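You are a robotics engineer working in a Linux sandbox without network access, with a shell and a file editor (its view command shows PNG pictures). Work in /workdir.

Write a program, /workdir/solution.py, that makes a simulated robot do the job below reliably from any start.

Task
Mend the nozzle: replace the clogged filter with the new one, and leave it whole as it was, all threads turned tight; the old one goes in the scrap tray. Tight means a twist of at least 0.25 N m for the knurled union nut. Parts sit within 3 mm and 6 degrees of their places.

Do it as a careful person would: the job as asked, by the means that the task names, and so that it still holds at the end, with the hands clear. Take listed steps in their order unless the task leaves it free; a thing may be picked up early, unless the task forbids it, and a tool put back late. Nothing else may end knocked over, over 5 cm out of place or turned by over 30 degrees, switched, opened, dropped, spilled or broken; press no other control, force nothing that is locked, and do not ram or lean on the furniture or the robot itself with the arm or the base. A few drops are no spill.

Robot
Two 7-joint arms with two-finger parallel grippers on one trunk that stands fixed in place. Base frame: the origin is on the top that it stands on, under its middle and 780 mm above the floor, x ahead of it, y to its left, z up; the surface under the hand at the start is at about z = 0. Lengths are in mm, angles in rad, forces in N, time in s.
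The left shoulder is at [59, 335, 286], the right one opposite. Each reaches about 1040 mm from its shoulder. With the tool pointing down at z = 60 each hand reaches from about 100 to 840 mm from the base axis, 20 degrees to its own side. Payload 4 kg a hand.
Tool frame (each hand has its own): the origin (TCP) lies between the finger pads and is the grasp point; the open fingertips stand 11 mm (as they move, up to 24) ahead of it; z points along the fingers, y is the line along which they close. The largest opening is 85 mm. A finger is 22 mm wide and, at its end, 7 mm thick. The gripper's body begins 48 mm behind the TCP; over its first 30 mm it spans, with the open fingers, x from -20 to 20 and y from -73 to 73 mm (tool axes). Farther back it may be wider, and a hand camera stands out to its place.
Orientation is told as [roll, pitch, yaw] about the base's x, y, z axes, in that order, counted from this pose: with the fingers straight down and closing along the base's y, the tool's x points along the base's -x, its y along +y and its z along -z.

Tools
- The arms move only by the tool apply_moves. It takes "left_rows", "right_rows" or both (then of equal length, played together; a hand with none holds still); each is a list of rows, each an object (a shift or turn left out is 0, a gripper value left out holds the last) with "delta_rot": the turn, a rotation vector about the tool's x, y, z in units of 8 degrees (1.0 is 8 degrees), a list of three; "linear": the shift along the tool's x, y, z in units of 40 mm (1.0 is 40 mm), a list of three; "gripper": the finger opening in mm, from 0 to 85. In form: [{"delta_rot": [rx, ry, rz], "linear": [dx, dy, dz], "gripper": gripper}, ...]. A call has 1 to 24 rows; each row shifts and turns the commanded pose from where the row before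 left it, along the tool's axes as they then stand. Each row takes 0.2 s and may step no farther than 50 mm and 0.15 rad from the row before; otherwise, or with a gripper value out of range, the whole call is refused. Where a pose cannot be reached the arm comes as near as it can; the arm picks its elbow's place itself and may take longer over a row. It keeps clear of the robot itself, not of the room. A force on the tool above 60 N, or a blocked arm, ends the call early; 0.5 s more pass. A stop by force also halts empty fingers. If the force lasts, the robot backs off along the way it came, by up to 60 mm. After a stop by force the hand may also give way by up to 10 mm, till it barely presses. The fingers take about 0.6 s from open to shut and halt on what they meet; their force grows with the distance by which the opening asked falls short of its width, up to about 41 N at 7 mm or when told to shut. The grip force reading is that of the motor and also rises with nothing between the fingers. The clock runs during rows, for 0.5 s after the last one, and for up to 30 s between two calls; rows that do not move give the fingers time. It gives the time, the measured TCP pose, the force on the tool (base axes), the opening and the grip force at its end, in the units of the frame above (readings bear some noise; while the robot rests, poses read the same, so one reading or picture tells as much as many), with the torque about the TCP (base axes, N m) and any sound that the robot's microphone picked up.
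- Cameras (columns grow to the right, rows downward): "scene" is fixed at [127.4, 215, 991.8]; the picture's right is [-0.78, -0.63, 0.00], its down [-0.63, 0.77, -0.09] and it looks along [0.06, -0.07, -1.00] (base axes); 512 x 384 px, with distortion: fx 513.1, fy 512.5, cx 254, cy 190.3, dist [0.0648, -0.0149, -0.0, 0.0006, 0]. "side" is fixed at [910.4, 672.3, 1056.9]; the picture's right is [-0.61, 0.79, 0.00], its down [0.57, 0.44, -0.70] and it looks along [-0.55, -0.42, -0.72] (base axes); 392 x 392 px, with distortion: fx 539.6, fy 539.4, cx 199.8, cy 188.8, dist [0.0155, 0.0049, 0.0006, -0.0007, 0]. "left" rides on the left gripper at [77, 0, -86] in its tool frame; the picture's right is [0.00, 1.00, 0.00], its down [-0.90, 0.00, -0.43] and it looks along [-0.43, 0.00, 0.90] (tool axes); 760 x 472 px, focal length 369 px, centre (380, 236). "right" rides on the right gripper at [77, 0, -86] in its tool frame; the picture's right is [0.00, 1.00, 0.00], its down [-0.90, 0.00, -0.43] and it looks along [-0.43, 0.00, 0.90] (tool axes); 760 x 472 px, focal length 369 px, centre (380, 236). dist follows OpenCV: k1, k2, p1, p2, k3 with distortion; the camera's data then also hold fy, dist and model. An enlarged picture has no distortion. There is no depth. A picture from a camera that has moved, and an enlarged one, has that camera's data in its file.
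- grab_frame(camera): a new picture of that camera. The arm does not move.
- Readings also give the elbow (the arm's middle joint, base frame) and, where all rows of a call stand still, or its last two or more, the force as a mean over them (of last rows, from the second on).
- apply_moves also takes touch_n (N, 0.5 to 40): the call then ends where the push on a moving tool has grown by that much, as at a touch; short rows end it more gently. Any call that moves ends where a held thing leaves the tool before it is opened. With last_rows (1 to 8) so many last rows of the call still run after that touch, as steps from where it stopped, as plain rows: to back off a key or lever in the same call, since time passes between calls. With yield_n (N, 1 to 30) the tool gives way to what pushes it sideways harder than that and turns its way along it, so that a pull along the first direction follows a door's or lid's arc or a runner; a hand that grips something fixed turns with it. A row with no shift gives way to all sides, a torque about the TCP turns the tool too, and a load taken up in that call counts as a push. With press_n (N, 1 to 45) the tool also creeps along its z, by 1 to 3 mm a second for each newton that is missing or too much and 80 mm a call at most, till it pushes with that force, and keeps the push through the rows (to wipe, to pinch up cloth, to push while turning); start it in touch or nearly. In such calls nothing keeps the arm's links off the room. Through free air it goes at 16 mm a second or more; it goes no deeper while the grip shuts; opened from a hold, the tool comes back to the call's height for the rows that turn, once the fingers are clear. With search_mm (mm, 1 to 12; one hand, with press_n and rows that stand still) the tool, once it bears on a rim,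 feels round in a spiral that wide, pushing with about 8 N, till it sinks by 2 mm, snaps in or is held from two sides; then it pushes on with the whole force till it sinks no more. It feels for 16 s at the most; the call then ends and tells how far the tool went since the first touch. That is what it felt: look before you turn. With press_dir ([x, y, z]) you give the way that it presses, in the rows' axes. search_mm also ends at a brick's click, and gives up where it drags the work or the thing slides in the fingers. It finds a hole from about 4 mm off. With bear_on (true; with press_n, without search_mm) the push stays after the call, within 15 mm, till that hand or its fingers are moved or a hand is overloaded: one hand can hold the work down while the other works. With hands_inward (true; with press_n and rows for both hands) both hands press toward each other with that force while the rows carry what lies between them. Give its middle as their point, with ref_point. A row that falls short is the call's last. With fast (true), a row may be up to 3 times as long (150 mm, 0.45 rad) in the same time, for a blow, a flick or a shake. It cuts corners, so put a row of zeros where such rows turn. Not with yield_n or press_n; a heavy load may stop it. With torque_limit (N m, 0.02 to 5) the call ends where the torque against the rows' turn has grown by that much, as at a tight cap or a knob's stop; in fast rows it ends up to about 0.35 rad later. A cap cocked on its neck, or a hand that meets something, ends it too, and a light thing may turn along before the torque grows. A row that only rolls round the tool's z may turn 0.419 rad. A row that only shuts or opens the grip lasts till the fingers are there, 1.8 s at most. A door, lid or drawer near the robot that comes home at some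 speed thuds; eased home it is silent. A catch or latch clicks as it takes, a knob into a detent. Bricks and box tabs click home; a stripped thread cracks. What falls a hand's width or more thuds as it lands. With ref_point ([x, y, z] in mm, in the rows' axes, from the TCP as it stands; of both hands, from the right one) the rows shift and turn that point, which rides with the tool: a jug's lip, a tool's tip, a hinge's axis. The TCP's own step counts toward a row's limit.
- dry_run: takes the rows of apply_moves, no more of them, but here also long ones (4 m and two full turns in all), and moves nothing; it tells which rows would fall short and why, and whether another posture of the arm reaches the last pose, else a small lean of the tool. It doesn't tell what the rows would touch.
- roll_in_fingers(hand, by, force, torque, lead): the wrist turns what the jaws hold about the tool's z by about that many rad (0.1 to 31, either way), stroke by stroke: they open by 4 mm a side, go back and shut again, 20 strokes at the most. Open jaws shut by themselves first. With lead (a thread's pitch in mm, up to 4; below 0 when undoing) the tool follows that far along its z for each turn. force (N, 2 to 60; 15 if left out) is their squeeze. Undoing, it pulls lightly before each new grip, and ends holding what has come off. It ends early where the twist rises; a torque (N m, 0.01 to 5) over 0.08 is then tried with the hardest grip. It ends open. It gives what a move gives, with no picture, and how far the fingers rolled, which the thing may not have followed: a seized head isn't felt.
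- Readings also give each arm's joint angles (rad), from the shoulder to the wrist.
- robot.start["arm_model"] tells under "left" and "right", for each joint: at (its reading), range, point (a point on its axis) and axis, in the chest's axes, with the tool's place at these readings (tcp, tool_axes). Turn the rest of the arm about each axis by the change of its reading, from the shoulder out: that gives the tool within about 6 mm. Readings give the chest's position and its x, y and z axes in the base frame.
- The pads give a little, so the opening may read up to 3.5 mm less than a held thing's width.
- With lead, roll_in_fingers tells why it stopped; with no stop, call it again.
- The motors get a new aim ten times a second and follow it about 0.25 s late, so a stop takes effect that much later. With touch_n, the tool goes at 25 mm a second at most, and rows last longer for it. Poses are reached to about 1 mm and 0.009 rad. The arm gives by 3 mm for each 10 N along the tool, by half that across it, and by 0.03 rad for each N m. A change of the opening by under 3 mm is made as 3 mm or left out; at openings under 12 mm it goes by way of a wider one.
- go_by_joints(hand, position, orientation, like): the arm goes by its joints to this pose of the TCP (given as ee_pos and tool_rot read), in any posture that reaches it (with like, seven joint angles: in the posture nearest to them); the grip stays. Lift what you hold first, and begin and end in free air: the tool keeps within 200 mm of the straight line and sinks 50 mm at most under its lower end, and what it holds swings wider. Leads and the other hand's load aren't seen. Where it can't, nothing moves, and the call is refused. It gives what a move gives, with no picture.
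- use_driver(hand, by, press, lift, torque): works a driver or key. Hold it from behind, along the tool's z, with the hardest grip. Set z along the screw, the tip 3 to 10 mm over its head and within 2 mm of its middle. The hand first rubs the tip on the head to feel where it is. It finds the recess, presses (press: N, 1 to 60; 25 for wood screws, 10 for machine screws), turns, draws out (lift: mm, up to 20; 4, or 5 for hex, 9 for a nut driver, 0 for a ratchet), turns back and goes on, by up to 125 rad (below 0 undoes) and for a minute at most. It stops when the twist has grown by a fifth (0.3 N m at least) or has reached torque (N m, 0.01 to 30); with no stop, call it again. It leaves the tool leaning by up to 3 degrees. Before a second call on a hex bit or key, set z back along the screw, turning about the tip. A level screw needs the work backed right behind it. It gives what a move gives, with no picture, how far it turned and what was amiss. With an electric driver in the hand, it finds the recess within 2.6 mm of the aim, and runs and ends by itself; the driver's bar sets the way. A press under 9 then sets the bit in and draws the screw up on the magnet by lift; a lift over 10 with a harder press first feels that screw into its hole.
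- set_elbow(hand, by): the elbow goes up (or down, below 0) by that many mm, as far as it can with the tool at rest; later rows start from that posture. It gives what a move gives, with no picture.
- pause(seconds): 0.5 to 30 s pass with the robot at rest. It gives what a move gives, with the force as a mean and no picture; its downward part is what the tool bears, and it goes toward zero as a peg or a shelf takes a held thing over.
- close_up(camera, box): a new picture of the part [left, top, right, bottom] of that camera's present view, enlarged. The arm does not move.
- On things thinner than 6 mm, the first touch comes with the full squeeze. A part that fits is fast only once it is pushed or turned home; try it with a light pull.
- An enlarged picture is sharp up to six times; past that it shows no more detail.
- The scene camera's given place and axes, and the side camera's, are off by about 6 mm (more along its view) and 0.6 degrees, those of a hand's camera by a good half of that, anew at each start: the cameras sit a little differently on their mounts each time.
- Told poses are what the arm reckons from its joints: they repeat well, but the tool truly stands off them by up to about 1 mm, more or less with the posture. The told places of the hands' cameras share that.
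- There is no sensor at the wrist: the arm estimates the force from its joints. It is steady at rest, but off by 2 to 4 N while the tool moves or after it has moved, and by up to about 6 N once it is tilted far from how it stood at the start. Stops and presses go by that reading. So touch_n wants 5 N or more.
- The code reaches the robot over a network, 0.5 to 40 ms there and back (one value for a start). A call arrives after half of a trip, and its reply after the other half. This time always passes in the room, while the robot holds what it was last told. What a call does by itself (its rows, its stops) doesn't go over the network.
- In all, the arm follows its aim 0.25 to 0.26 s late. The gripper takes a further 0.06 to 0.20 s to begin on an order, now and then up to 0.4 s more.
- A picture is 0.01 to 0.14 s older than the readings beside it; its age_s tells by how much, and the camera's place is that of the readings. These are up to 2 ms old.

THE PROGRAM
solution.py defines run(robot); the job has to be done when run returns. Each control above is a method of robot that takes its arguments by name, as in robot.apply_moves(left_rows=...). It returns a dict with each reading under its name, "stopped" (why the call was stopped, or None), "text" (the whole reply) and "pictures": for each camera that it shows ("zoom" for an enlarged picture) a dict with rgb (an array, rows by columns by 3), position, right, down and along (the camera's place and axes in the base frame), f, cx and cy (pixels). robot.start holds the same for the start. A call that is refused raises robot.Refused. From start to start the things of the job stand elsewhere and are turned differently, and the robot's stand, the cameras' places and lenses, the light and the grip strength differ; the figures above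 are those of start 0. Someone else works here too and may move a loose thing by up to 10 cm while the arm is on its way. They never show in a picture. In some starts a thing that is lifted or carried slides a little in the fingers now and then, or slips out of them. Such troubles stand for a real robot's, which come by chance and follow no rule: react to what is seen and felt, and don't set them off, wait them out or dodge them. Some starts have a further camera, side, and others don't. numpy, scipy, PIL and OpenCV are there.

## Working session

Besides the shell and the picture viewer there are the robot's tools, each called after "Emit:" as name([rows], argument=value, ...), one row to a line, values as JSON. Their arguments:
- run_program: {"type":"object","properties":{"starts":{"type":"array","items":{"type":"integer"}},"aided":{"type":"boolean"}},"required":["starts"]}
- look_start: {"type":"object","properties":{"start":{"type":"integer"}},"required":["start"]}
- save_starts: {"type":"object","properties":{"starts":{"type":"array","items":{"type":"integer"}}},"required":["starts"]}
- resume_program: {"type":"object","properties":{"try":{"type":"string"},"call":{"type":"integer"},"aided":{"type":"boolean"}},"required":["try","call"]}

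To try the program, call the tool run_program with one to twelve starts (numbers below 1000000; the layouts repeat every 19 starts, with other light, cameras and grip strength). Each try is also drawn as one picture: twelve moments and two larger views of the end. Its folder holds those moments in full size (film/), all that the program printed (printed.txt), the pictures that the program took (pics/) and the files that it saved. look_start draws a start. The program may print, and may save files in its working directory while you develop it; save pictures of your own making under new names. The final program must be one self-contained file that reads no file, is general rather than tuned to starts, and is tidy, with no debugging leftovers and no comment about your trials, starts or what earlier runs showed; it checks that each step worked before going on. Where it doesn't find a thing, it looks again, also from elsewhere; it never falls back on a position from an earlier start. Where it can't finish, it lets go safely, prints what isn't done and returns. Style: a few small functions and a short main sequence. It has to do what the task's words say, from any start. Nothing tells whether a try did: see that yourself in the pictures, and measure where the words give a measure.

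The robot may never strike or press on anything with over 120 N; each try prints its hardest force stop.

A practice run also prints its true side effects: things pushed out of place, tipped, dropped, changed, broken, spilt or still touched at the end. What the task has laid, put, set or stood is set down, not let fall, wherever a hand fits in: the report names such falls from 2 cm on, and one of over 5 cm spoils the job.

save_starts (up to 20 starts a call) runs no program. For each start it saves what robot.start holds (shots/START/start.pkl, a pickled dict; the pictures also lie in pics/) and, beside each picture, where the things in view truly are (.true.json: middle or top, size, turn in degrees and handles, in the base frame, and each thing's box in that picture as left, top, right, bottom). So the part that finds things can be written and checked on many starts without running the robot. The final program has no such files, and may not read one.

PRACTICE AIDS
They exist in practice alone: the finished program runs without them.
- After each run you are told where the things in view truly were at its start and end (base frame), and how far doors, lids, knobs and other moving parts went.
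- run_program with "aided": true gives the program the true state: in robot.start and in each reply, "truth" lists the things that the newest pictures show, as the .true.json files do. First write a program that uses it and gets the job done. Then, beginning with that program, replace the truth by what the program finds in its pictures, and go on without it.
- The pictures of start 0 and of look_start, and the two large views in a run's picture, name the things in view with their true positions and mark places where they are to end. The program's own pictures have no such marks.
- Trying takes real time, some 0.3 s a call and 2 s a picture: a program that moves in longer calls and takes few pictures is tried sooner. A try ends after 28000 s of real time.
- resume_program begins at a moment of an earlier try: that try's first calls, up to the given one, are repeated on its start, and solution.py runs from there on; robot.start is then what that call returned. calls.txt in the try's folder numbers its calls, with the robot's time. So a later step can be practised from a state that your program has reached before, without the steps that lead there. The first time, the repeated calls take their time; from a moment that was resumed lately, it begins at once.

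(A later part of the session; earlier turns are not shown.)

```bash
cd /workdir && cat src/c_hand.py src/d_bench.py
```

```text
# ---------------------------------------------------------------- moving

WRIST = 310.0               # from the TCP back to the wrist's centre
REACH = (258.0, 722.0)      # usable distances from shoulder to wrist
CRUISE = 175.0              # an empty hand at this height passes over the nozzle
BALLS = np.array([(77, 0, -90), (55, 25, -165), (55, -25, -165), (0, 45, -60), (0, -45, -60), (0, 0, -110),
                  (0, 0, -210), (0, 0, -WRIST)], float)
RADII = np.array([26, 35, 35, 26, 26, 42, 48, 55], float)   # with BALLS, the bulk of camera, gripper and wrist


class Hand:
    """One arm with its gripper and camera: its readings, its reach and its moves."""

    def __init__(self, robot, side):
        self.robot, self.side = robot, side
        models, chest = robot.start['arm_model'], np.array(robot.start['chest position'])
        self.shoulder = at_height(chest + models[side]['point'][0], chest[2])
        self.posts = np.array([chest] + [chest + model['point'][0] for model in models.values()])
        self.roll_sign = -np.sign(np.dot(models[side]['axis'][6], np.array(models[side]['tool_axes'])[2]))
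        self.read(robot.start)
        self.aim = self.pose
        self.lens = robot.start['pictures'][side]
        camera = frame(self.lens['position'], np.transpose([self.lens[k] for k in ('right', 'down', 'along')]))
        self.mount, self.calibrated = np.linalg.inv(self.pose) @ camera, False

    def read(self, reply):
        def value(name):
            return np.array(reply[f'{self.side}_{name}'], float)
        axes = Rotation.from_euler('xyz', value('tool_rot')).as_matrix() @ np.diag([-1.0, 1.0, -1.0])
        self.pose, self.opening = frame(value('ee_pos'), axes), float(value('opening'))
        self.twist, self.rolled = value('wrist_torque')[2], self.roll_sign * value('joint angles')[6]

    def look(self, point=None, reach=None):
        """A view of all that the camera sees, or an enlarged one of what lies within `reach` of a point."""
        if point is None:
            picture = self.robot.grab_frame(camera=self.side)['pictures'][self.side]
        else:
            whole = View(self.lens, self.pose, self.mount, self.opening)
            middle, half = np.clip(whole.pixels(point), 0, whole.size), reach * whole.scale(point)
            box = np.clip([middle - half, middle + half], 0, whole.size).astype(int)
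            picture = self.robot.close_up(camera=self.side, box=box.ravel().tolist())['pictures']['zoom']
        return View(picture, self.pose, self.mount, self.opening)

    def arm(self, pose):
        """From the shoulder to the wrist."""
        return origin(pose) - WRIST * pose[:3, 2] - self.shoulder

    def roll(self, pose):
        """How far the last joint stands from its middle in this pose."""
        return wrap(heading_and_lean(pose)[0] - bearing_of(self.arm(pose)))

    def margin(self, pose):
        """The room, in mm, that a pose leaves to the arm's limits and to the robot's own posts."""
        arm, balls = self.arm(pose), placed(pose, BALLS)
        gaps = apart(balls[:, None], self.posts).min(1) - RADII - np.interp(balls[:, 2], [150, 220], [52, 66])
        return min(np.linalg.norm(arm) - REACH[0], REACH[1] - np.linalg.norm(arm), np.hypot(*arm[:2]) - 150,
                   100 * (2.95 - abs(self.roll(pose))), gaps.min())

    def line(self, start, end, step=45.0, turn=0.14):
        """Poses along a straight way; the hand rolls the way round that its last joint allows."""
        (h0, lean0), (_, lean1) = heading_and_lean(start), heading_and_lean(end)
        near = bearing_of(self.arm(start)) + (self.rolled if np.allclose(start[:3, :3], self.aim[:3, :3]) else 0)
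        h0, h1 = near + wrap(h0 - near), bearing_of(self.arm(end)) + self.roll(end)
        if np.allclose(start[:3, :3], end[:3, :3], atol=0.05):
            h1 = h0 + wrap(h1 - h0)
        shift, swing = origin(end) - origin(start), abs(h1 - h0) + np.linalg.norm(lean1 - lean0)
        count = int(max(np.linalg.norm(shift) / step, swing / turn)) + 1
        return [frame(origin(start) + s * shift, tool_axes(h0 + s * (h1 - h0), lean0 + s * (lean1 - lean0)))
                for s in np.arange(1, count + 1) / count]

    def way(self, pose, height, step=45.0, turn=0.14):
        """Poses that lead up to `height`, across, and down to the pose."""
        poses = [self.aim]
        for end in [raised(p, max(0, height - p[2, 3])) for p in (self.aim, pose)] + [pose]:
            if not np.allclose(end, poses[-1], atol=1e-4):
                poses += self.line(poses[-1], end, step, turn)
        return poses[1:]

    def rows(self, poses):
        steps = [np.linalg.inv(a) @ b for a, b in zip([self.aim] + poses, poses)]
        return [{'linear': (origin(step) / 40).round(6).tolist(),
                 'delta_rot': (Rotation.from_matrix(step[:3, :3]).as_rotvec(degrees=True) / 8).round(6).tolist()}
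                for step in steps]

    def reachable(self, poses):
        """Ask the robot which of these poses it would reach, one after the other."""
        lead = self.way(poses[0], CRUISE, step=400, turn=1.5)[:-1]
        text = self.robot.dry_run(**{f'{self.side}_rows': self.rows(lead + poses)})['text']
        short = re.search(r'fall short: row ([\d, ]+)', text)
        rows = [int(number) for number in re.findall(r'\d+', short.group(1))] if short else []
        return ~np.isin(len(lead) + 1 + np.arange(len(poses)), rows)

    def follow(self, poses, opening=None, **options):
        """Go through the poses; gives why the move was stopped, or None."""
        for first in range(0, len(poses), 24):
            rows = self.rows(poses[first:first + 24])
            if opening is not None:
                rows[0]['gripper'] = float(opening)
            reply = self.robot.apply_moves(**{f'{self.side}_rows': rows}, **options)
            self.read(reply)
            self.aim = self.pose if reply['stopped'] else poses[first + len(rows) - 1]
            if reply['stopped']:
                return reply['stopped']
        return None

    def move(self, pose, step=45.0, **options):
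        return self.follow(self.line(self.aim, pose, step), **options)

    def grip(self, opening):
        self.read(self.robot.apply_moves(**{f'{self.side}_rows': [{'gripper': float(opening)}]}))

    def settle(self, pose, within=0.8):
        """In free air, take out what is left between the measured pose and the wanted one."""
        for _ in range(3):
            off = (origin(pose) - origin(self.pose)) * [1, 1, 0.6]
            if np.linalg.norm(off) < within and np.allclose(pose[:3, :3], self.pose[:3, :3], atol=0.016 * within):
                return
            self.aim = self.pose
            if np.linalg.norm(off) > 15 + within:
                break
            self.move(pose)
        if np.linalg.norm(origin(pose) - origin(self.pose)) > 2 + within:
            raise Again(f'the {self.side} hand did not get to {origin(pose).round()}')

    def travel(self, pose, height=CRUISE, opening=None, step=45.0):
        self.follow(self.way(pose, height, step), opening)
        self.settle(pose, within=4)

    def lower(self, pose, beyond=0.0):
        """Go down to a pose, and that much farther, unless something is touched; gives how high above it that was."""
        for _ in range(2):
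            self.move(raised(pose, -beyond), touch_n=7)
            if self.pose[2, 3] - pose[2, 3] < 2.5:
                break
        return self.pose[2, 3] - pose[2, 3]

    def withdraw(self, opening, by):
        self.grip(opening)
        self.move(raised(self.aim, by))

    def stand_aside(self):
        bearing = 0.9 if self.side == 'left' else -0.15
        pos = at_height(self.shoulder + 340 * along(bearing), 300)
        if np.linalg.norm(origin(self.pose) - pos) > 30:
            self.travel(frame(pos, tilted(bearing + np.clip(self.rolled, -1.6, 1.6), 0)), height=260)

    def lookouts(self, point):
        """Poses from which the camera overlooks the bench round a point, the easiest first."""
        poses = [frame(axes=tilted(bearing_of(point - self.shoulder), tilt)) for tilt in np.arange(0.1, -0.75, -0.1)]
        poses = [frame(point - placed(pose @ self.mount, 480 * UP)) @ pose for pose in poses]
        return sorted((pose for pose in poses if self.margin(pose) > 0), key=lambda pose: -min(self.margin(pose), 60))


# ---------------------------------------------------------------- the things

HOLDER = ([Block(120, 90, 0, 16), Lathe((15.6, 48), (15.6, 64)), Lathe((9.4, 64))]
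          + [Block(44, 13.6, 16, 28.3, at=(0, y)) for y in (-25.1, 25.1)]
          + [Lathe((3.8, 29.2), at=(x, y)) for x in (-13, 13) for y in (-25, 25)])
STAND = [Block(60, 50, 0, 14), Lathe((8.8, 14))]
TRAY = [Block(109, 79, 27, 28)]
NUT_SEATED = 54.0               # the height of the nut's foot when it is tight
THREAD, LEAD = 8.0, 1 / np.pi   # the thread's length, and its rise for each radian
CLUTTER = 65.0                  # the height allowed for other things in the strip where the work is done
STRIP, MACHINES = 400.0, 200.0  # where that strip ends, and the height allowed for what stands beyond it
SEEN, FOUND = 0.45, 0.55        # the share of an outline to be met where a thing is expected, and elsewhere
ON_TABLE = (9, 9, 0.3, 0.002, 0.002, 0.1)
NEAR_TABLE = (9, 9, 5, 0.01, 0.01, 0.1)
ANYHOW = (20, 20, 20, 0.15, 0.15, 0.15)


def filter_shape(base):
    return [Lathe((8, 1), (8, 42), (5, 46), base=base)]


def tip_shape(base):
    return [Lathe((12, 22), (12, 42), (4.5, 55), (1.2, 57), base=base)]


def nut_shape(base):
    return [Lathe((23, 0), (22, 22), base=base), Lathe((12.75, 22), base=base)]


def toppled(bearing, slope):
    """The axes of a round part whose top has come down by `slope` towards `bearing`."""
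    return turned(bearing * UP) @ turned([0, slope, 0])


class Seat:
    """Something that a part can stand in; without a shape, the spot where a part was set down or has fallen."""

    def __init__(self, name, shape=(), tone=None, size=(50, 50), floor=0, rim=0, pose=None, level=True):
        self.name, self.shape, self.tone, self.size = name, list(shape), tone, size
        self.floor, self.rim, self.pose, self.level = floor, rim, pose, level

    def slope(self):
        return slope_of(self.pose[:3, 2])


class Part:
    """A round part, which the fingers hold no lower than `waist` above its foot; a nut may hang below that."""

    def __init__(self, name, shape, width, length, waist, seat, hang=0):
        self.name, self.shape, self.seat = name, shape, seat
        self.width, self.length, self.waist, self.hang = width, length, waist, hang

    def whole(self, standing=False):
        return self.shape(0) + (nut_shape(0 if standing else -self.hang) if self.hang else [])


class Bench:
    """What is known of the things of the job, and how pictures bring it up to date."""

    def __init__(self):
        self.holder = Seat('nozzle holder', HOLDER, tone=(-0.14, -0.57, 0.09), size=(120, 90), floor=48, rim=64)
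        self.stand = Seat('filter stand', STAND, tone=(0.8, -0.29, 0.0), size=(60, 50), floor=4, rim=14)
        self.tray = Seat('scrap tray', TRAY, tone=(0.1, 1.35, 0.17), size=(110, 80), floor=4, rim=28)
        self.tip = Part('nozzle tip', tip_shape, width=24, length=57, waist=23.5, seat=self.holder, hang=10)
        self.old = Part('clogged filter', filter_shape, width=16, length=46, waist=21, seat=self.holder)
        self.new = Part('new filter', filter_shape, width=16, length=46, waist=21, seat=self.stand)
        self.nut_rise, self.chart = 0.0, None

    def parts_in(self, seat):
        return [part for part in (self.tip, self.old, self.new) if part.seat is seat]

    def base(self, part, seat):
        """The height of a part's foot in a seat."""
        return seat.rim if part is self.tip else seat.floor

    def top(self, seat, without=None):
        return max([seat.rim] + [self.base(p, seat) + p.length for p in self.parts_in(seat) if p is not without])

    def lift(self, part, seat):
        """How far a part has to rise to be well clear of its seat."""
        return self.top(seat, without=part) - self.base(part, seat) + part.hang + 18

    def sites(self, part, seat, lying=False):
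        """The poses that a round part may be taken to have in a seat; only the tray takes a lying one."""
        if seat.slope() > 0.15:
            pose = frame(origin(seat.pose), toppled(bearing_of(seat.pose[:3, 2]), seat.slope()))
            return [pose @ spin for spin in yawed(frame(), (0, np.pi))]
        foot = at_height(origin(seat.pose), self.base(part, seat)) if seat.level else origin(seat.pose)
        lay = frame((-28, 0, part.width / 2), toppled(0, np.pi / 2)) if lying and seat is self.tray else frame()
        return [pose @ lay for pose in yawed(frame(foot), np.radians(range(0, 360, 15)))]

    def shape(self, seat):
        """A seat's shape with all that stands in it."""
        if not seat.shape:
            return self.parts_in(seat)[0].whole(standing=seat.slope() < 0.5)
        solids = [solid for part in self.parts_in(seat) for solid in part.shape(self.base(part, seat))]
        return seat.shape + solids + (nut_shape(NUT_SEATED + self.nut_rise) if self.tip.seat is seat else [])

    def headroom(self, pose):
        """The room, in mm, between the bulk of a hand and the table, the nozzle and what else stands about."""
        balls = placed(pose, BALLS)
        low = np.any([apart(balls, origin(seat.pose)) < seat.size[1] + 25 for seat in (self.holder, self.stand)], 0)
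        clutter = np.maximum(balls[:, 2] - np.where(low, 30, CLUTTER), [self.chart.room_at(b) for b in balls])
        nozzle = np.maximum(balls[:, 2] - self.top(self.holder), apart(balls, origin(self.holder.pose)) - 18)
        machines = max(balls[-1, 2] - MACHINES, STRIP - balls[-1, 0]) - RADII[-1]
        return min((np.min([balls[:, 2] - 5, clutter, nozzle], axis=0) - RADII).min(), machines)

    def free_spots(self):
        """Bare places on the table that are out of the way of the work, the nearest to the nozzle first."""
        cells, room = self.chart.CELLS[::3, ::3], self.chart.room[::3, ::3]
        gaps = np.array([apart(cells, origin(seat.pose)) for seat in (self.holder, self.stand, self.tray)])
        good = (room > 42) & (gaps.min(0) > 115) & (cells[..., 0] < STRIP - 80)
        return cells[good][np.argsort((gaps[0] - 2 * np.minimum(room, 65))[good])]

    def sight(self, hand, seat, guess, least=SEEN):
        """Look closely for a seat near a pose, and note where it is; gives the view, or None if it isn't there."""
        if seat.level:
            guess = frame(at_height(origin(guess), 0), toppled(bearing_of(guess[:3, 0]), 0))
        slack = ANYHOW if not seat.level else ON_TABLE if hand.calibrated else NEAR_TABLE
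        view, shape = hand.look(placed(guess, self.top(seat) / 2 * UP), 28 + 0.3 * seat.size[0]), self.shape(seat)
        poses = yawed(guess, np.linspace(-0.24, 0.24, 7))
        pose, share = view.fit(shape, view.search(shape, poses, grid(20, 2)), slack)
        if share < least:
            return None
        seat.pose = pose
        return view

    def fit_fallen(self, view, part, point):
        """The pose of a part that stands or lies near a point, and the share of its outline that was met."""
        fits = []
        for slope in (0, np.pi / 2) + ((2.0,) if part.hang else ()):
            shape, bearings = part.whole(standing=not slope), np.arange(0, 2 * np.pi, 0.175) if slope else [0]
            poses = [frame(point, toppled(b, slope)) @ frame(-part.length / 2 * UP) for b in bearings]
            for half in np.array_split(poses, 2 if slope else 1):
                fits.append(view.fit(shape, view.search(shape, half, grid(22, 2)), ANYHOW))
        return max(fits, key=lambda fit: fit[1])

    def fit_held(self, view, part, expected):
        """The pose of a part between the fingers, and the share of its outline that was met."""
        shape, axes, pads = part.whole(), view.tool[:3, :3], frame(placed(view.tool, 13 * UP))
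        swung = [nudged(pads, [0, 0, 0, 0, angle, 0], axes) @ np.linalg.inv(pads) @ expected
                 for angle in np.linspace(-0.36, 0.36, 13)]
        slid = view.search(shape, swung, grid(14, 1, axes[:, 0], axes[:, 2]))
        still = view.fit(shape, expected, (0.7, 0.7, 1.5, 0.01, 0.02, 0.01), axes)
        moved = view.fit(shape, slid, (4, 0.7, 4, 0.01, 0.1, 0.01), axes)
        return moved if moved[1] > still[1] + 0.05 else still

    def shows_seated(self, view, part):
        """Whether a view of its seat shows the part in it."""
        seat = part.seat
        if seat is self.tray:
            floor = placed(seat.pose, grid(28, 2, first=(1.5, 0, 0)) + 12 * UP)
            hues = sample(view.tones(1.5), view.pixels(floor[view.shows(floor)]))[:, 1]
            return (hues < np.median(hues) - 0.6).mean() > 0.03
        return not seat.shape or view.fit(part.shape(self.base(part, seat)), seat.pose, (0.3, 0.3, 0.1, 0, 0, 0))[1] > 0.4

    def measure_nut(self, view):
        """Note how far the nut stands above its seat."""
        shape = nut_shape(NUT_SEATED)
        pose = view.search(shape, [self.holder.pose], np.arange(-1, THREAD + 3)[:, None] * UP)
        pose, share = view.fit(shape, pose, (0.05, 0.05, 3, 0, 0, 0))
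        if share < 0.33:
            raise Again('the nut was not seen')
        self.nut_rise = pose[2, 3] - self.holder.pose[2, 3]
```

```bash
cd /workdir && cat src/e_job.py
```

```text
# ---------------------------------------------------------------- the job

TILTS = np.radians(range(-40, 41, 5))           # between the hand and a standing part
LYING_TILTS = np.radians(range(-90, -54, 5))    # between the hand and a fallen one
HOVER = 45.0                # a part is looked at from this far above its grasp
OVER_NOZZLE = 74.0          # and the whole nozzle from this far above the nut's grasp
TIGHT = 0.35                # the twist that counts as tight: 0.25 N m and the reading's noise


def pinch(part, tilt):
    """The tool's pose in a part's frame: the pads' lowest corner is at its waist, and clear of what it lies on."""
    axes, cos, sin = tilted(0, tilt), np.cos(tilt), abs(np.sin(tilt))
    off_table = max(0, 10 * sin + 11 * cos + 1.5 - part.width / 2) if tilt < TILTS[0] else 0
    pads = np.array([-off_table, 0, part.waist + 10 * cos + 11 * sin])
    return frame(pads - (fingertip(part.width) - 10) * axes[:, 2], axes)


class Job:
    def __init__(self, robot):
        self.bench = Bench()
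        self.hands = [Hand(robot, 'left'), Hand(robot, 'right')]
        self.hand = self.hands[0]
        self.held = self.grasp = self.source = self.undisturbed = None

    # ------------------------------------------------------------ looking

    def use(self, hand):
        for other in self.hands:
            if other is not hand:
                other.stand_aside()
        self.hand = hand

    def overlook(self, point):
        """Chart the bench round a point; tells whether the hand could get a view of it."""
        for pose in self.hand.lookouts(at_height(point, 0)):
            if self.hand.reachable([pose]).all():
                self.hand.travel(pose, height=260, opening=None if self.held else 85)
                self.bench.chart = Chart(self.hand.look())
                return True
        return False

    def find(self, *seats):
        """Look for seats from above: first round where they last were, then all along the bench."""
        bench, missing = self.bench, list(seats)
        points = [origin(seat.pose) for seat in seats if seat.pose is not None]
        points += [self.hands[0].shoulder + (x, y, 0) for x, y in ((160, 0), (200, -300), (200, 250), (300, -100))]
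        for point in points:
            if missing and self.overlook(point):
                for seat in list(missing):
                    guesses = bench.chart.patches(seat.tone, seat.size, min(seat.rim, 20))
                    if any(bench.sight(self.hand, seat, guess, FOUND) for guess in guesses[:3]):
                        missing.remove(seat)
        if missing:
            raise Failed(f'the {missing[0].name} was not found')

    def find_fallen(self, part):
        """Look for a part wherever the bench has changed since the nozzle was whole."""
        bench, (hand, chart), last = self.bench, self.undisturbed, origin(part.seat.pose)
        twin = {bench.old: bench.new, bench.new: bench.old}.get(part)
        for hand, point in [(hand, origin(bench.holder.pose))] + [(hand, last) for hand in self.hands]:
            self.use(hand)
            places = bench.chart.changes(chart) if self.overlook(point) else []
            places = [p for p in places if not twin or apart(p, origin(twin.seat.pose)) > twin.seat.size[0] / 2]
            fits = [bench.fit_fallen(hand.look(p, 50), part, p) for p in sorted(places, key=lambda p: apart(p, last))[:6]]
            pose, share = max(fits, key=lambda fit: fit[1], default=(None, 0))
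            if share > FOUND:
                part.seat = Seat('place where it fell', pose=pose, level=False)
                return
        raise Failed(f'the {part.name} was not found')

    def look_at(self, seat):
        """Make sure of a seat's place from where the hand is; gives the view."""
        before, thing = origin(seat.pose), seat if seat.shape else self.bench.parts_in(seat)[0]
        view = self.bench.sight(self.hand, seat, seat.pose)
        if view is None:
            (self.find if seat.shape else self.find_fallen)(thing)
        if view is None or apart(before, origin(seat.pose)) > (14 if self.hand.calibrated else 25):
            raise Again(f'the {thing.name} was not where it had been')
        return view

    def check_seated(self, part):
        seat = part.seat
        if not self.bench.shows_seated(self.look_at(seat), part):
            self.find_fallen(part)
            raise Again(f'the {part.name} was not in the {seat.name}')

    def calibrate(self):
        """Find how the camera sits on the hand, by looking at the holder from three sides."""
        hand, holder, views, poses = self.hand, self.bench.holder, [], []
        if hand.calibrated:
            return
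        rise = OVER_NOZZLE if self.bench.tip.seat is holder else OVER_NOZZLE - 20
        tilt, first, last = self.plan_strokes([hand], rise)
        for heading in np.linspace(first, last, 3)[::-1 if hand.rolled > 0 else 1]:
            hand.travel(self.nut_pose(heading, tilt, rise), height=rise + 78, opening=85)
            views.append(self.look_at(holder))
            poses.append(holder.pose)
        error, holder.pose, disagreement = mount_error(views, poses)
        if disagreement > 2:
            raise Again('the views of the holder disagree')
        hand.mount, hand.calibrated = hand.mount @ error, True

    # ------------------------------------------------------------ the nut

    def nut_pose(self, heading, tilt, rise):
        axes = tilted(heading, tilt)
        return frame(at_height(origin(self.bench.holder.pose), NUT_SEATED + 13.5 + rise) - 10.5 * axes[:, 2], axes)

    def plan_strokes(self, hands, rise):
        """Take the hand that swings farthest round the nozzle; gives its tilt and its first and last heading."""
        def longest(headings, good):
            labels, count = ndimage.label(good)
            return max((headings[labels == k + 1] for k in range(count)), key=len, default=[])

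        options = []
        for hand in hands:
            headings = bearing_of(origin(self.bench.holder.pose) - hand.shoulder) + np.linspace(-2, 2, 17)
            for tilt in TILTS:
                sweep = longest(headings, [hand.margin(self.nut_pose(h, tilt, rise)) > 0 for h in headings])
                worth = len(sweep) * (0.5 - 0.5 * abs(tilt) if tilt else 1) + (hand is self.hand)
                options += [(worth, hand, tilt, sweep)] if len(sweep) > 3 else []
        for _, hand, tilt, sweep in sorted(options, key=lambda option: -option[0]):
            self.use(hand)
            sweep = longest(sweep, hand.reachable([self.nut_pose(h, tilt, rise) for h in sweep]))
            if len(sweep) > 3:
                return tilt, sweep[0], sweep[-1]
        raise Failed('the nozzle is out of reach')

    def swing(self, start, end, tilt, step, **options):
        """Roll the hand round the nozzle; when it grips the nut, it follows the thread."""
        hand, bench = self.hand, self.bench
        lead = LEAD if hand.opening < 50 else 0
        headings = np.linspace(start, end, int(abs(end - start) / (min(step, 0.14) if tilt else step)) + 2)[1:]
        rises = np.clip(bench.nut_rise + lead * (headings - start), 0, THREAD)
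        stopped = hand.follow([self.nut_pose(h, tilt, rise) for h, rise in zip(headings, rises)], **options)
        middle = (start + end) / 2
        reached = middle + wrap(heading_and_lean(hand.aim)[0] - middle)
        bench.nut_rise = np.clip(bench.nut_rise + lead * (reached - start), 0, THREAD)
        return reached, stopped

    def tightening_stroke(self, heading, end, tilt):
        """Turn the gripped nut down; where it resists, feel the twist at rest. Tells whether it is tight."""
        hand = self.hand
        while heading > end + 0.05:
            near_seat = self.bench.nut_rise < LEAD * (heading - end) + 0.6
            heading, stopped = self.swing(heading, end, tilt, 0.1 if near_seat else 0.24, torque_limit=0.45)
            if not stopped:
                self.idle_twists.append(hand.twist)
            for _ in range(3 if stopped else 0):
                heading, _ = self.swing(heading, heading - 0.05, tilt, 0.1)
                if hand.twist - np.median(self.idle_twists[:7]) > TIGHT:
                    return True
        return False

    def turn_nut(self, undo):
        """Turn the nut stroke by stroke, off its thread or until it is tight; tells whether it came tight."""
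        bench = self.bench
        tilt, first, last = self.plan_strokes(self.hands, THREAD / 2)
        hand, (first, last) = self.hand, (first, last) if undo else (last, first)
        self.calibrate()
        hand.travel(self.nut_pose(first, tilt, OVER_NOZZLE), height=150, opening=66)
        bench.measure_nut(self.look_at(bench.holder))
        hand.move(self.nut_pose(first, tilt, bench.nut_rise + 30))
        blocked = hand.lower(self.nut_pose(first, tilt, bench.nut_rise)) > 4
        to_go = (THREAD - bench.nut_rise) / LEAD + 3.5 if undo else bench.nut_rise / LEAD + 4 * np.pi
        tight, self.idle_twists = False, [hand.twist]
        while to_go > 0.1 and not tight and not blocked:
            hand.settle(self.nut_pose(first, tilt, bench.nut_rise), within=1.0)
            hand.grip(0)
            blocked = not 41 < hand.opening < 49
            end = min(last, first + to_go) if undo else last
            if undo and not blocked:
                self.swing(first, end, tilt, 0.24)
            elif not blocked:
                tight = self.tightening_stroke(first, end, tilt)
            hand.grip(58)
            to_go -= abs(end - first)
            if to_go > 0.1 and not tight and not blocked:
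                self.swing(end, first, tilt, 0.4)
        hand.move(raised(hand.aim, OVER_NOZZLE - bench.nut_rise), opening=66)
        bench.measure_nut(self.look_at(bench.holder))
        if blocked:
            raise Again('the fingers did not get hold of the nut')
        return tight

    def undo_nut(self):
        self.turn_nut(undo=True)
        if self.bench.nut_rise < THREAD - 2.5:
            raise Again('the nut is still on its thread')

    def tighten_nut(self):
        if not self.turn_nut(undo=False):
            raise Again('the nut did not come tight')
        if self.bench.nut_rise > 2:
            self.undo_nut()
            raise Again('the nut jammed before it was down')

    # ------------------------------------------------------------ the parts

    def holds(self, part, seat, grasp):
        """All the tool poses that hold a part in a seat by this grasp."""
        return [site @ grasp for site in self.bench.sites(part, seat, lying=slope_of(-grasp[:3, 2]) > 0.85)]

    def nearest_hold(self, part, seat, grasp, pose):
        return min(self.holds(part, seat, grasp), key=lambda hold: abs(hold - pose)[:3, :3].sum())

    def best_hold(self, hand, part, seat, grasp, roll, least=4):
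        """The hold that the hand takes most easily from this roll, as (cost, pose); the pose is None without one."""
        options, lift = [(np.inf, None)], max(HOVER, self.bench.lift(part, seat))
        for pose in self.holds(part, seat, grasp):
            margin = min(hand.margin(pose), hand.margin(raised(pose, lift)))
            if margin > least and self.bench.headroom(pose) > least - 4:
                rolled = hand.roll(pose)
                cost = 0.1 * max(0, abs(rolled) - 1.5) + 0.02 * abs(rolled - roll) + 0.005 * max(0, 25 - margin)
                options.append((cost + (abs(rolled) > 2.55), pose))
        return min(options, key=lambda option: option[0])

    def plan_transfer(self, part, seat):
        """Take the hand that brings a part to a seat with the least lean; gives its grasp and its first hold."""
        options = []
        for hand in self.hands:
            for grasp in [pinch(part, tilt) for tilt in (LYING_TILTS if part.seat.slope() > 1 else TILTS)]:
                cost, take = self.best_hold(hand, part, part.seat, grasp, hand.rolled)
                more, put = self.best_hold(hand, part, seat, grasp, hand.roll(take)) if cost < np.inf else (0, None)
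                if put is not None:
                    lean = max(slope_of(-take[:3, 2]), slope_of(-put[:3, 2]))
                    options.append((cost + more + lean + 0.1 * (hand is not self.hand), hand, grasp, take, put))
        for _, hand, grasp, take, put in sorted(options, key=lambda option: option[0]):
            self.use(hand)
            if all(hand.reachable([raised(pose, HOVER), pose]).all() for pose in (take, put)):
                return grasp, take
        raise Failed(f'no hand can bring the {part.name} to the {seat.name}')

    def pick(self, part, seat):
        """Take a part out of its seat, by a grasp that will do for the next seat too."""
        grasp, take = self.plan_transfer(part, seat)
        hand = self.hand
        self.calibrate()
        hand.travel(raised(self.nearest_hold(part, part.seat, grasp, take), HOVER), opening=70)
        self.check_seated(part)
        take = self.nearest_hold(part, part.seat, grasp, take)
        hand.move(raised(take, 38), opening=part.width + 20)
        hand.settle(raised(take, 38))
        if hand.lower(take) < 4:
            hand.grip(0)
        if abs(hand.opening - part.width) > 4:
            hand.withdraw(part.width + 20, HOVER)
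            raise Again(f'the fingers did not get hold of the {part.name}')
        hand.move(raised(take, 14), touch_n=12)
        if hand.pose[2, 3] < take[2, 3] + 11 and hand.opening > part.width - 4:
            hand.move(take, step=3)
            hand.withdraw(part.width + 20, HOVER)
            if part is self.bench.tip and part.seat is self.bench.holder:
                self.undo_nut()
            raise Again(f'the {part.name} did not come free')
        self.held, self.grasp, self.source, part.seat = part, grasp, part.seat, None

    def carry(self, pose):
        """Lift the held part gently over all that stands about, and bring the hand to a pose."""
        hand, part = self.hand, self.held
        height = max(CLUTTER, self.bench.top(self.bench.holder)) + 15 + part.hang + np.linalg.norm(origin(self.grasp))
        if not hand.move(raised(hand.aim, max(0, height - hand.aim[2, 3])), step=7):
            hand.follow(hand.way(pose, height, step=30))
        self.check_held()

    def check_held(self):
        """If the part has left the fingers, it is looked for first where it came from."""
        hand, part = self.hand, self.held
        hand.grip(0)
        if hand.opening < 5:
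            self.held, part.seat = None, self.source
            hand.withdraw(70, 10)
            raise Again(f'the {part.name} slipped out of the fingers')

    def measure_grasp(self):
        """See how the part lies in the fingers now."""
        expected = self.hand.pose @ np.linalg.inv(self.grasp)
        view = self.hand.look(placed(expected, self.held.length / 2 * UP), 48)
        pose, share = self.bench.fit_held(view, self.held, expected)
        if share > SEEN:
            self.grasp = np.linalg.inv(pose) @ view.tool

    def place(self, seat):
        """Carry the held part to a seat and set it down there."""
        hand, part = self.hand, self.held
        lift, put = self.bench.lift(part, seat), self.best_hold(hand, part, seat, self.grasp, hand.rolled, -4)[1]
        if put is None:
            if seat is not self.source:
                self.place(self.source)
            raise Again(f'the {seat.name} needs another grasp')
        self.carry(raised(put, lift))
        if seat.shape:
            self.look_at(seat)
        self.measure_grasp()
        put = self.nearest_hold(part, seat, self.grasp, put)
        hand.travel(raised(put, lift - 8), height=min(hand.aim[2, 3], put[2, 3] + lift))
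        hand.settle(raised(put, lift - 8), within=0.6)
        self.check_held()
        if hand.lower(put, beyond=4) > 4.5 and hand.opening > 5:
            raise Again(f'the {part.name} did not go down into the {seat.name}')
        hand.withdraw(part.width + 16, HOVER)
        hand.grip(70)
        self.held, part.seat = None, seat
        if part is self.bench.tip:
            self.bench.nut_rise = THREAD

    def transfer(self, part, seat):
        if part.seat is not seat:
            if self.held is None:
                self.pick(part, seat)
            self.place(seat)
        self.check_seated(part)

    def set_aside(self, part):
        """Stand a part on a bare spot of the table."""
        if self.held is None:
            self.overlook(origin(self.bench.holder.pose))
            self.undisturbed = self.undisturbed or (self.hand, self.bench.chart)
        grasp = pinch(part, 0) if self.held is None else self.grasp
        for hand in sorted(self.hands, key=lambda hand: hand is not self.hand):
            for point in self.bench.free_spots():
                spot = Seat('table', pose=frame(point))
                if self.best_hold(hand, part, spot, grasp, 0)[0] < 0.03:
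                    return self.transfer(part, spot)
        raise Failed(f'there is no room for the {part.name} on the table')

    def leave(self):
        """Set down what is still held, and take the hands away."""
        if self.held:
            try:
                self.place(self.source)
            except (Again, Failed):
                if self.held:
                    self.hand.lower(raised(self.hand.aim, 25 - self.hand.aim[2, 3]))
                    self.hand.grip(self.held.width + 18)
        self.hand.stand_aside()


def persist(step, *arguments):
    for _ in range(8):
        try:
            return step(*arguments)
        except Again as why:
            print(f'{str(why).capitalize()}; trying again.')
    raise Failed('it went wrong too often')


def run(robot):
    job = Job(robot)
    bench = job.bench
    steps = [('find the nozzle, the new filter and the tray', job.find, bench.holder, bench.stand, bench.tray),
             ('undo the union nut', job.undo_nut),
             ('take off the tip with the nut', job.set_aside, bench.tip),
             ('put the clogged filter in the scrap tray', job.transfer, bench.old, bench.tray),
             ('put in the new filter', job.transfer, bench.new, bench.holder),
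             ('put the tip back', job.transfer, bench.tip, bench.holder),
             ('tighten the union nut', job.tighten_nut)]
    try:
        while steps:
            persist(*steps[0][1:])
            steps.pop(0)
        print('The nozzle is mended.')
    except (Failed, robot.Refused) as why:
        print(f'Stopped: {why}. Not done: ' + '; '.join(step[0] for step in steps) + '.')
    try:
        job.leave()
    except (Again, robot.Refused) as why:
        print(f'The hands may not be clear: {why}.')
```

```bash
cd /workdir && cat src/z_dev.py dev/drop.py dev/summ.py dev/show.py dev/vt.py dev/ed.py
```

```text
import pickle, time, builtins, traceback
_log=open('log.txt','w'); np.set_printoptions(precision=2,suppress=True,linewidth=200)
def log(*a): _log.write(' '.join(map(str,a))+'\n'); _log.flush()
def print(*a): log('PRINT',*a); builtins.print(*a)
def _truth(r): return {t['name']:t for t in r.get('truth',[]) if 'bristle' not in t['name']}
_SHORT={'knurled union nut':'nut','nozzle tip':'tip','clogged filter':'old','new filter':'new','nozzle holder':'holder','filter stand':'stand','orange tray':'tray'}
_LAST={}
def _tr(r):
    out=[]
    for k,t in _truth(r).items():
        if k in _SHORT:
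            s=f"{_SHORT[k]} {[int(v) for v in t['centre']]} y{t['yaw']:.0f} t{t['tilt']}"
            if _LAST.get(k)!=s: out.append(s)
            _LAST[k]=s
    return '; '.join(out)
_read=Hand.read
def _rd(s,r):
    _read(s,r)
    ex=[l[:110] for l in r['text'].split('\n') if not l.startswith(('left','right','chest','time_s'))]
    h,l=heading_and_lean(s.pose); j=r[s.side+'_joint angles']
    log(f"  t{r['time_s']} {s.side[0]} p{origin(s.pose)} h{h:.2f} l{np.linalg.norm(l):.3f} o{s.opening} F{r[s.side+'_contact_force']} Tz{s.twist} q3 {j[2]} q7 {j[6]}",ex or '',_tr(r))
Hand.read=_rd
_N=[0]; _vi=View.__init__
def _vinit(s,picture,tool,mount,opening):
    _vi(s,picture,tool,mount,opening); s.d=dict(pic=picture,tool=tool,mount=mount,opening=opening,fits=[])
View.__init__=_vinit
_look=Hand.look
def _lk(s,*a):
    v=_look(s,*a); v.name=f'v{_N[0]:02d}_{traceback.extract_stack()[-2].name}.pkl'; _N[0]+=1
    pickle.dump(v.d,open(v.name,'wb')); log('  PIC',v.name); return v
Hand.look=_lk
_fit=View.fit
def _ft(s,shape,start,*a):
    p,sh=_fit(s,shape,start,*a); who=traceback.extract_stack()[-2].name
    log(f'  FIT {who} n{len(shape)} share {sh:.2f} at {origin(p)} yaw {np.degrees(bearing_of(p[:3,0])):.1f} tilt {np.degrees(np.arccos(min(1,p[2,2]))):.1f} moved {origin(p)-origin(start)}')
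    s.d['fits'].append(([(type(x).__name__,x.__dict__) for x in shape],p,sh)); pickle.dump(s.d,open(s.name,'wb')); return p,sh
View.fit=_ft
def _trace(cls,name):
    f=getattr(cls,name)
    def g(s,*a,**k):
        log('>>',name,[getattr(x,'name','') for x in a],k or ''); r=f(s,*a,**k)
        if name in('plan_strokes','turn_nut'): log('<<',name,s.hand.side,r,'rise %.2f'%s.bench.nut_rise)
        return r
    setattr(cls,name,g)
for _n in 'find find_fallen calibrate plan_strokes turn_nut pick place check_held leave'.split(): _trace(Job,_n)
_me=mount_error
def mount_error(*a):
    r=_me(*a); log('  MOUNT',origin(r[0]),'holder',origin(r[1]),'res %.2f'%r[2]); return r
_re=Hand.reachable
def _reach(s,p):
    r=_re(s,p)
    if not r.all(): log('  DRY',s.side,r.astype(int),origin(p[0]))
    return r
Hand.reachable=_reach

# development only: let parts fall on purpose, to practise finding them again
import random
_carry=Job.carry; _dropped=set()
def _dcarry(s,pose):
    key=s.held.name
    rnd=random.Random(int(s.bench.holder.pose[0,3]*10)+len(_dropped))
    if key in DROP and key not in _dropped and (key!='nozzle tip' or s.bench.new.seat is s.bench.holder):
        _dropped.add(key); h=s.hand
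        if key=='nozzle tip':
            _carry(s,pose); off=rnd.uniform(15,50)
        else:
            h.move(raised(h.aim,rnd.uniform(15,45)),step=10); off=rnd.uniform(4,14)
        h.move(frame(off*along(rnd.uniform(0,6.28)))@h.aim)
        log('DROP',key,off); h.grip(60); h.move(raised(h.aim,40)); h.read(h.robot.pause(seconds=2)); s.check_held()
    _carry(s,pose)
Job.carry=_dcarry
import sys,glob,re,collections
for d in sorted(sum([glob.glob('/workdir/runs/'+a+'*') for a in sys.argv[1:]],[])):
    L=open(d+'/log.txt').read().split('\n'); sh=collections.defaultdict(list); pr=[]; ex=[]; odd=collections.Counter()
    for i,l in enumerate(L):
        m=re.match(r'  FIT (\w+) n(\d+) share ([\d.]+)',l)
        if m: sh[m[1]].append(float(m[3]))
        if l.startswith('PRINT'): pr.append(l[6:].replace('; trying again.','').replace('The ',''))
        if 'MOUNT' in l: ex.append('res'+l.split('res')[1])
        if l.startswith('<< turn_nut'): ex.append(l[12]+' '+l.split('rise')[1].strip())
        m=re.search(r"\['(.*)'\]",l)
        if m and l.startswith('  t') and not re.search('force on the tool changed|touch|torque grew|held thing left',m[1]): odd[re.sub(r'\d+','',m[1])[:70]]+=1
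    T=[l for l in L if l.startswith('  t')]; k=[i for i,l in enumerate(T) if 'torque grew' in l]
    tz=[[float(re.search(r'Tz(\S+)',l)[1]) for l in T[i:i+5] if float(re.search(r' o(\S+)',l)[1])<50] for i in k]
    print(d.split('/')[-1],T[-1].split()[0],' '.join(f'{k[:7]}:{min(v):.2f}' for k,v in sh.items()),ex,'Tz',tz,dict(odd) or '')
    if pr!=['nozzle is mended.']: print('     ',pr)
exec(open('/workdir/dev/vt.py').read())
cols,size=int(sys.argv[1]),tuple(map(int,sys.argv[2].split('x'))); ims=[]; lab=[]
for f in sys.argv[3:]:
    v=load(f); items=[]
    for sh,p,s in v.d['fits']:
        S=[]
        for n,d in sh: o=object.__new__(globals()[n]); o.__dict__.update(d); S.append(o)
        items.append((S,p))
    ims.append(draw(v,items,crop=False)); lab.append(f.split('runs/')[-1][:-4]+' '+' '.join('%.2f'%x[2] for x in v.d['fits']))
mont(ims,cols,'/tmp/a.png',size,lab)
import sys,pickle,glob,time,json
exec(''.join(open(f).read() for f in sorted(glob.glob('/workdir/src/[a-y]_*.py'))))
sys.path.insert(0,'/workdir/dev')
from mont import mont
np.set_printoptions(precision=2,suppress=True,linewidth=170)
NOM=frame([77,0,-86],Rotation.from_euler('xyz',[-25.5,0,90],degrees=True).as_matrix())
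M=pickle.load(open('/workdir/dev/mounts.pkl','rb'))
def load(f,cal=True):
    d=pickle.load(open(f,'rb'))
    if 'mount' in d: v=View(d['pic'],d['tool'],d['mount'],d['opening'])
    else: v=View(d['pic'],frame(d['pos'],d['axes']),NOM@(M.get((f.rsplit('/',1)[0],d['side']),np.eye(4)) if cal else np.eye(4)),d['opening'])
    v.d=d; v.f=f; return v
def tpose(t,z=0): return frame(at_height(t.get('centre',t.get('top')),z),turned(np.radians(t['yaw'])*UP))
def draw(v,items,zoom=2,crop=True):
    im=cv2.resize(np.clip(v.rgb[:,:,::-1]*1.4,0,255).astype(np.uint8),None,fx=zoom,fy=zoom,interpolation=cv2.INTER_CUBIC)
    P=[]
    for (shape,pose),c in zip(items,[(0,255,0),(0,0,255),(255,255,0),(255,0,255)]*9):
        o=v.outline(shape,pose)
        if not o.shape[1]: continue
        px=(v.traced(o,pose)[0]+.5)*zoom-.5; P.append(px)
        for p in px: cv2.circle(im,tuple(int(round(a*16)) for a in p),8*zoom,c,-1,cv2.LINE_AA,4)
    if crop and P:
        P=np.vstack(P); a=np.maximum(P.min(0)-20,0).astype(int); b=(P.max(0)+20).astype(int); im=im[a[1]:b[1],a[0]:b[0]]
    return im
def start_truth(s):
    out={}
    for f in glob.glob(f'/workdir/shots/{int(s)%19}/pics/*.true.json'):
        d=json.load(open(f))
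        for t in (d if isinstance(d,list) else d.get('things',d)): out[t['name']]=t
    return out
SH=[]
_fit=View.fit
def _f(*a,**k):
    r=_fit(*a,**k); SH.append(round(r[1],2)); return r
View.fit=_f
def shares():
    r=SH[:]; SH.clear(); return r
def sub(f,*pairs):
    f='/workdir/src/'+f; s=open(f).read()
    for a,b in pairs:
        assert s.count(a)==1,(f,a,s.count(a)); s=s.replace(a,b)
    open(f,'w').write(s)
def between(f,a,b,new):
    f='/workdir/src/'+f; s=open(f).read(); i=s.index(a); j=s.index(b,i) if b else len(s); open(f,'w').write(s[:i]+new+s[j:])
```

```bash
cd /workdir && cat src/[a-e]_*.py > solution.py && python dev/summ.py 012 | cut -c1-900; grep -n "did not get to" runs/012_start5/log.txt | head -3
```

```text
012_start16 t178.5 sight:0.70 measure:0.63 shows_s:0.28 fit_hel:0.66 fit_fal:0.10 ['res 0.49', 'l 7.64'] Tz [] {'heard: thud': 1}
      ['clogged filter slipped out of the fingers', 'clogged filter was not in the nozzle holder', 'Stopped: no hand can bring the clogged filter to the scrap tray. Not done: put the clogged filter in the scrap tray; put in the new filter; put the tip back; tighten the union nut.']
012_start4 t198.5 sight:0.40 measure:0.63 shows_s:0.25 fit_hel:0.70 fit_fal:0.29 ['res 0.54', 'r 7.18'] Tz [] 
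      ['clogged filter slipped out of the fingers', 'clogged filter was not in the nozzle holder', 'clogged filter was not where it had been', 'clogged filter was not where it had been', 'clogged filter was not where it had been', 'clogged filter was not where it had been', 'fingers did not get hold of the clogged filter', 'fingers did not get hold of the clogged filter', 'Stopped: it went wrong too often. Not done: put the clogged filter in the scrap tray; put in the new filter; put the tip back; tighten the union nut.']
012_start5 t259.0 sight:0.64 measure:0.61 shows_s:0.20 fit_hel:0.41 ['res 0.45', 'r 7.32', 'res 0.55'] Tz [] 
      ['clogged filter slipped out of the fingers', 'new filter slipped out of the fingers', 'right hand did not get to [229. 239. 375.]', 'right hand did not get to [229. 239. 375.]', 'right hand did not get to [229. 239. 375.]', 'right hand did not get to [229. 239. 375.]', 'right hand did not get to [229. 239. 375.]', 'right hand did not get to [229. 239. 375.]', 'right hand did not get to [229. 239. 375.]', 'Stopped: it went wrong too often. Not done: put in the new filter; put the tip back; tighten the union nut.', 'hands may not be clear: the right hand did not get to [ 396. -381.  300.].']
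012_start6 t191.2 sight:0.66 measure:0.58 shows_s:0.34 fit_hel:0.64 fit_fal:0.36 ['res 0.47', 'r 7.45', 'res 0.56'] Tz [] 
      ['clogged filter slipped out of the fingers', 'clogged filter was not in the nozzle holder', 'Stopped: no hand can bring the clogged filter to the scrap tray. Not done: put the clogged filter in the scrap tray; put in the new filter; put the tip back; tighten the union nut.']
012_start7 t313.2 sight:0.17 measure:0.63 shows_s:0.29 fit_hel:0.52 fit_fal:0.19 ['res 0.27', 'l 7.84', 'res 0.52'] Tz [] {'heard: thud': 1}
      ['clogged filter slipped out of the fingers', 'new filter slipped out of the fingers', 'new filter was not in the filter stand', 'nozzle tip slipped out of the fingers', 'nozzle tip was not where it had been', 'Stopped: no hand can bring the nozzle tip to the nozzle holder. Not done: put the tip back; tighten the union nut.']
012_start9 t173.2 sight:0.15 measure:0.57 shows_s:0.31 fit_hel:0.72 fit_fal:0.41 ['res 0.45', 'l 8.30'] Tz [] 
      ['clogged filter slipped out of the fingers', 'clogged filter was not in the nozzle holder', 'Stopped: no hand can bring the clogged filter to the scrap tray. Not done: put the clogged filter in the scrap tray; put in the new filter; put the tip back; tighten the union nut.']
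204:PRINT The right hand did not get to [229. 239. 375.]; trying again.
213:PRINT The right hand did not get to [229. 239. 375.]; trying again.
222:PRINT The right hand did not get to [229. 239. 375.]; trying again.
```

```bash
cd /workdir && sed -n 165,225p runs/012_start5/log.txt | cut -c1-260; tail -8 runs/012_start5/log.txt | cut -c1-250; tail -30 runs/012_start5/calls.txt | cut -c1-200
```

```text
  t194.6 l p[345.5 408.2  35.7] h-0.00 l0.009 o31.6 F[-2.8, 1.1, 0.1] Tz0.23 q3 0.18 q7 0.661  old [346, 408, 27] y-9 t0
  t195.6 l p[345.6 408.2  80.8] h-0.00 l0.011 o31.6 F[-1.2, 0.7, -1.8] Tz-0.06 q3 0.295 q7 0.581  
  t196.7 l p[345.7 408.2  80.7] h-0.00 l0.011 o70.3 F[-1.6, 0.5, -1.5] Tz-0.04 q3 0.295 q7 0.581  
  PIC v20_sight.pkl
  FIT sight n2 share 0.79 at [347.64 408.     0.52] yaw 97.1 tilt 0.1 moved [ 0.6  -0.03  0.52]
>> pick ['new filter', 'nozzle holder'] 
  t200.4 l p[271.3 596.7 299.9] h0.32 l0.002 o70.3 F[0.1, 0.5, 0.5] Tz0.12 q3 0.702 q7 0.675  
>> calibrate [] 
  t205.8 r p[206.9 395.9  94.7] h1.57 l0.174 o70.0 F[-1.8, 1.8, 0.5] Tz-0.05 q3 0.307 q7 0.342  
  PIC v21_sight.pkl
  FIT sight n3 share 0.93 at [210.91 400.35   0.1 ] yaw 112.2 tilt 0.1 moved [-1.01 -0.8   0.1 ]
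  FIT shows_seated n1 share 0.78 at [210.91 400.24   0.1 ] yaw 112.2 tilt 0.1 moved [-0.   -0.11  0.  ]
  t207.3 r p[207.9 396.5  87.1] h1.57 l0.173 o36.0 F[-1.9, 0.5, 1.1] Tz-0.16 q3 0.342 q7 0.356  
  t208.0 r p[211.7 397.8  88.4] h1.57 l0.174 o36.0 F[-1.6, 1.1, 0.3] Tz-0.16 q3 0.34 q7 0.356  
  t208.8 r p[209.8 397.7  88.2] h1.57 l0.174 o36.0 F[-0.8, -0.4, 0.1] Tz-0.12 q3 0.346 q7 0.354  
  t209.6 r p[211.  398.1  88.2] h1.57 l0.174 o36.0 F[-1.4, -0.4, 0.2] Tz-0.07 q3 0.342 q7 0.349  
  t211.6 r p[211.  398.4  50.6] h1.57 l0.174 o36.0 F[-1.2, 0.2, 1.1] Tz0.01 q3 0.33 q7 0.36  
  t212.7 r p[210.9 398.5  50.8] h1.57 l0.174 o16.1 F[-0.9, 0.2, 0.6] Tz0.01 q3 0.33 q7 0.36  
  t213.8 r p[211.2 398.5  65.4] h1.57 l0.174 o16.1 F[-1.5, -0.4, -1.1] Tz-0.18 q3 0.33 q7 0.354  new [211, 400, 42] y-68 t0
>> place ['nozzle holder'] 
  t215.3 r p[211.9 398.1 104.9] h1.57 l0.174 o16.1 F[-0.9, 0.0, 0.7] Tz-0.12 q3 0.33 q7 0.339  new [212, 399, 81] y-68 t0
  t216.1 r p[214.2 403.2 104.7] h1.57 l0.174 o16.1 F[-1.3, -0.1, -0.1] Tz-0.02 q3 0.33 q7 0.33  new [214, 404, 81] y-68 t0
DROP new filter 6.304570989314994
  t217.2 r p[214.1 403.5 105.2] h1.57 l0.174 o60.0 F[-1.4, 0.0, 0.5] Tz-0.03 q3 0.33 q7 0.33  new [186, 391, 22] y-106 t98
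  t217.9 r p[214.4 403.5 144.5] h1.57 l0.174 o60.0 F[-1.1, 0.0, -2.0] Tz-0.01 q3 0.328 q7 0.307  new [129, 345, 8] y32 t90
  t220.4 r p[214.5 403.9 145. ] h1.57 l0.174 o60.0 F[-1.4, 0.6, -0.2] Tz-0.08 q3 0.328 q7 0.307  new [73, 310, 8] y32 t90
>> check_held [] 
  t221.7 r p[214.5 403.9 145. ] h1.57 l0.174 o0.0 F[-1.4, 0.6, -0.2] Tz-0.08 q3 0.328 q7 0.307  
  t223.0 r p[214.4 403.9 145. ] h1.57 l0.174 o70.3 F[-1.5, 0.5, 0.0] Tz-0.08 q3 0.328 q7 0.307  
  t223.8 r p[214.7 403.8 154.3] h1.57 l0.174 o70.3 F[-1.4, 1.0, 1.4] Tz-0.1 q3 0.328 q7 0.3  
PRINT The new filter slipped out of the fingers; trying again.
>> pick ['new filter', 'nozzle holder'] 
>> calibrate [] 
  t226.1 r p[211.2 398.3  95. ] h1.57 l0.174 o70.3 F[-0.6, 0.1, 0.4] Tz-0.01 q3 0.344 q7 0.347  
  PIC v22_sight.pkl
  FIT sight n3 share 0.75 at [211.51 400.22   0.2 ] yaw 112.6 tilt 0.0 moved [ 0.6  -0.13  0.2 ]
  FIT shows_seated n1 share 0.20 at [211.48 400.23   0.2 ] yaw 112.6 tilt 0.0 moved [-0.03  0.01  0.  ]
>> find_fallen ['new filter'] 
  t228.7 r p[210.8 397.3 238.9] h1.57 l0.180 o85.2 F[-0.5, 0.2, 0.2] Tz-0.13 q3 0.349 q7 0.218  
PRINT The right hand did not get to [229. 239. 375.]; trying again.
>> pick ['new filter', 'nozzle holder'] 
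>> calibrate [] 
  t231.4 r p[212.  397.9  95.9] h1.57 l0.175 o70.3 F[-1.4, 0.8, 0.9] Tz-0.13 q3 0.311 q7 0.34  
  PIC v23_sight.pkl
  FIT sight n3 share 0.75 at [211.64 400.38   0.1 ] yaw 112.6 tilt 0.0 moved [0.13 0.16 0.1 ]
  FIT shows_seated n1 share 0.21 at [211.71 400.3    0.1 ] yaw 112.6 tilt 0.0 moved [ 0.07 -0.08  0.  ]
>> find_fallen ['new filter'] 
  t234.0 r p[211.5 396.5 238.9] h1.57 l0.178 o85.2 F[-0.4, 1.1, 1.2] Tz-0.1 q3 0.319 q7 0.218  
PRINT The right hand did not get to [229. 239. 375.]; trying again.
>> pick ['new filter', 'nozzle holder'] 
>> calibrate [] 
  t236.0 r p[211.1 399.6  98. ] h1.57 l0.180 o70.3 F[-1.9, 0.2, 2.9] Tz-0.25 q3 0.288 q7 0.333  
  PIC v24_sight.pkl
  FIT sight n3 share 0.72 at [211.29 400.88   0.7 ] yaw 112.7 tilt 0.0 moved [-0.35  0.5   0.7 ]
  FIT shows_seated n1 share 0.20 at [211.4  400.84   0.7 ] yaw 112.7 tilt 0.0 moved [ 0.11 -0.04  0.  ]
>> find_fallen ['new filter'] 
  t238.8 r p[211.4 396.8 239.8] h1.57 l0.180 o85.2 F[-0.5, -0.2, 0.0] Tz-0.07 q3 0.278 q7 0.216  
PRINT The right hand did not get to [229. 239. 375.]; trying again.
>> pick ['new filter', 'nozzle holder'] 
>> calibrate [] 
  t240.9 r p[210.9 398.8  94.9] h1.57 l0.178 o70.3 F[0.3, 1.3, 1.1] Tz0.04 q3 0.25 q7 0.321  
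  FIT shows_seated n1 share 0.21 at [211.46 400.49   0.6 ] yaw 112.6 tilt 0.0 moved [ 0.08 -0.08  0.  ]
>> find_fallen ['new filter'] 
  t257.9 r p[211.3 397.1 239.3] h1.57 l0.180 o85.2 F[-0.8, 1.3, 0.6] Tz-0.21 q3 0.243 q7 0.216  
PRINT The right hand did not get to [229. 239. 375.]; trying again.
PRINT Stopped: it went wrong too often. Not done: put in the new filter; put the tip back; tighten the union nut.
>> leave [] 
  t259.0 r p[210.7 395.2 249.2] h1.57 l0.187 o85.2 F[-0.6, -0.1, 1.0] Tz-0.17 q3 0.262 q7 0.22  
PRINT The hands may not be clear: the right hand did not get to [ 396. -381.  300.].
158 234.4 s dry_run
159 236.0 s apply_moves
160 236.0 s close_up
161 236.4 s dry_run
162 238.8 s apply_moves
163 239.1 s dry_run
164 239.2 s dry_run
165 240.9 s apply_moves
166 240.9 s close_up
167 241.2 s dry_run
168 243.5 s apply_moves
169 244.0 s dry_run
170 244.1 s dry_run
171 245.6 s apply_moves
172 245.6 s close_up
173 246.0 s dry_run
174 248.3 s apply_moves
175 248.7 s dry_run
176 248.7 s dry_run
177 250.3 s apply_moves
178 250.3 s close_up
179 250.7 s dry_run
180 253.1 s apply_moves
181 253.4 s dry_run
182 253.4 s dry_run
183 255.0 s apply_moves
184 255.0 s close_up
185 255.3 s dry_run
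186 257.9 s apply_moves
187 259.0 s apply_moves
```

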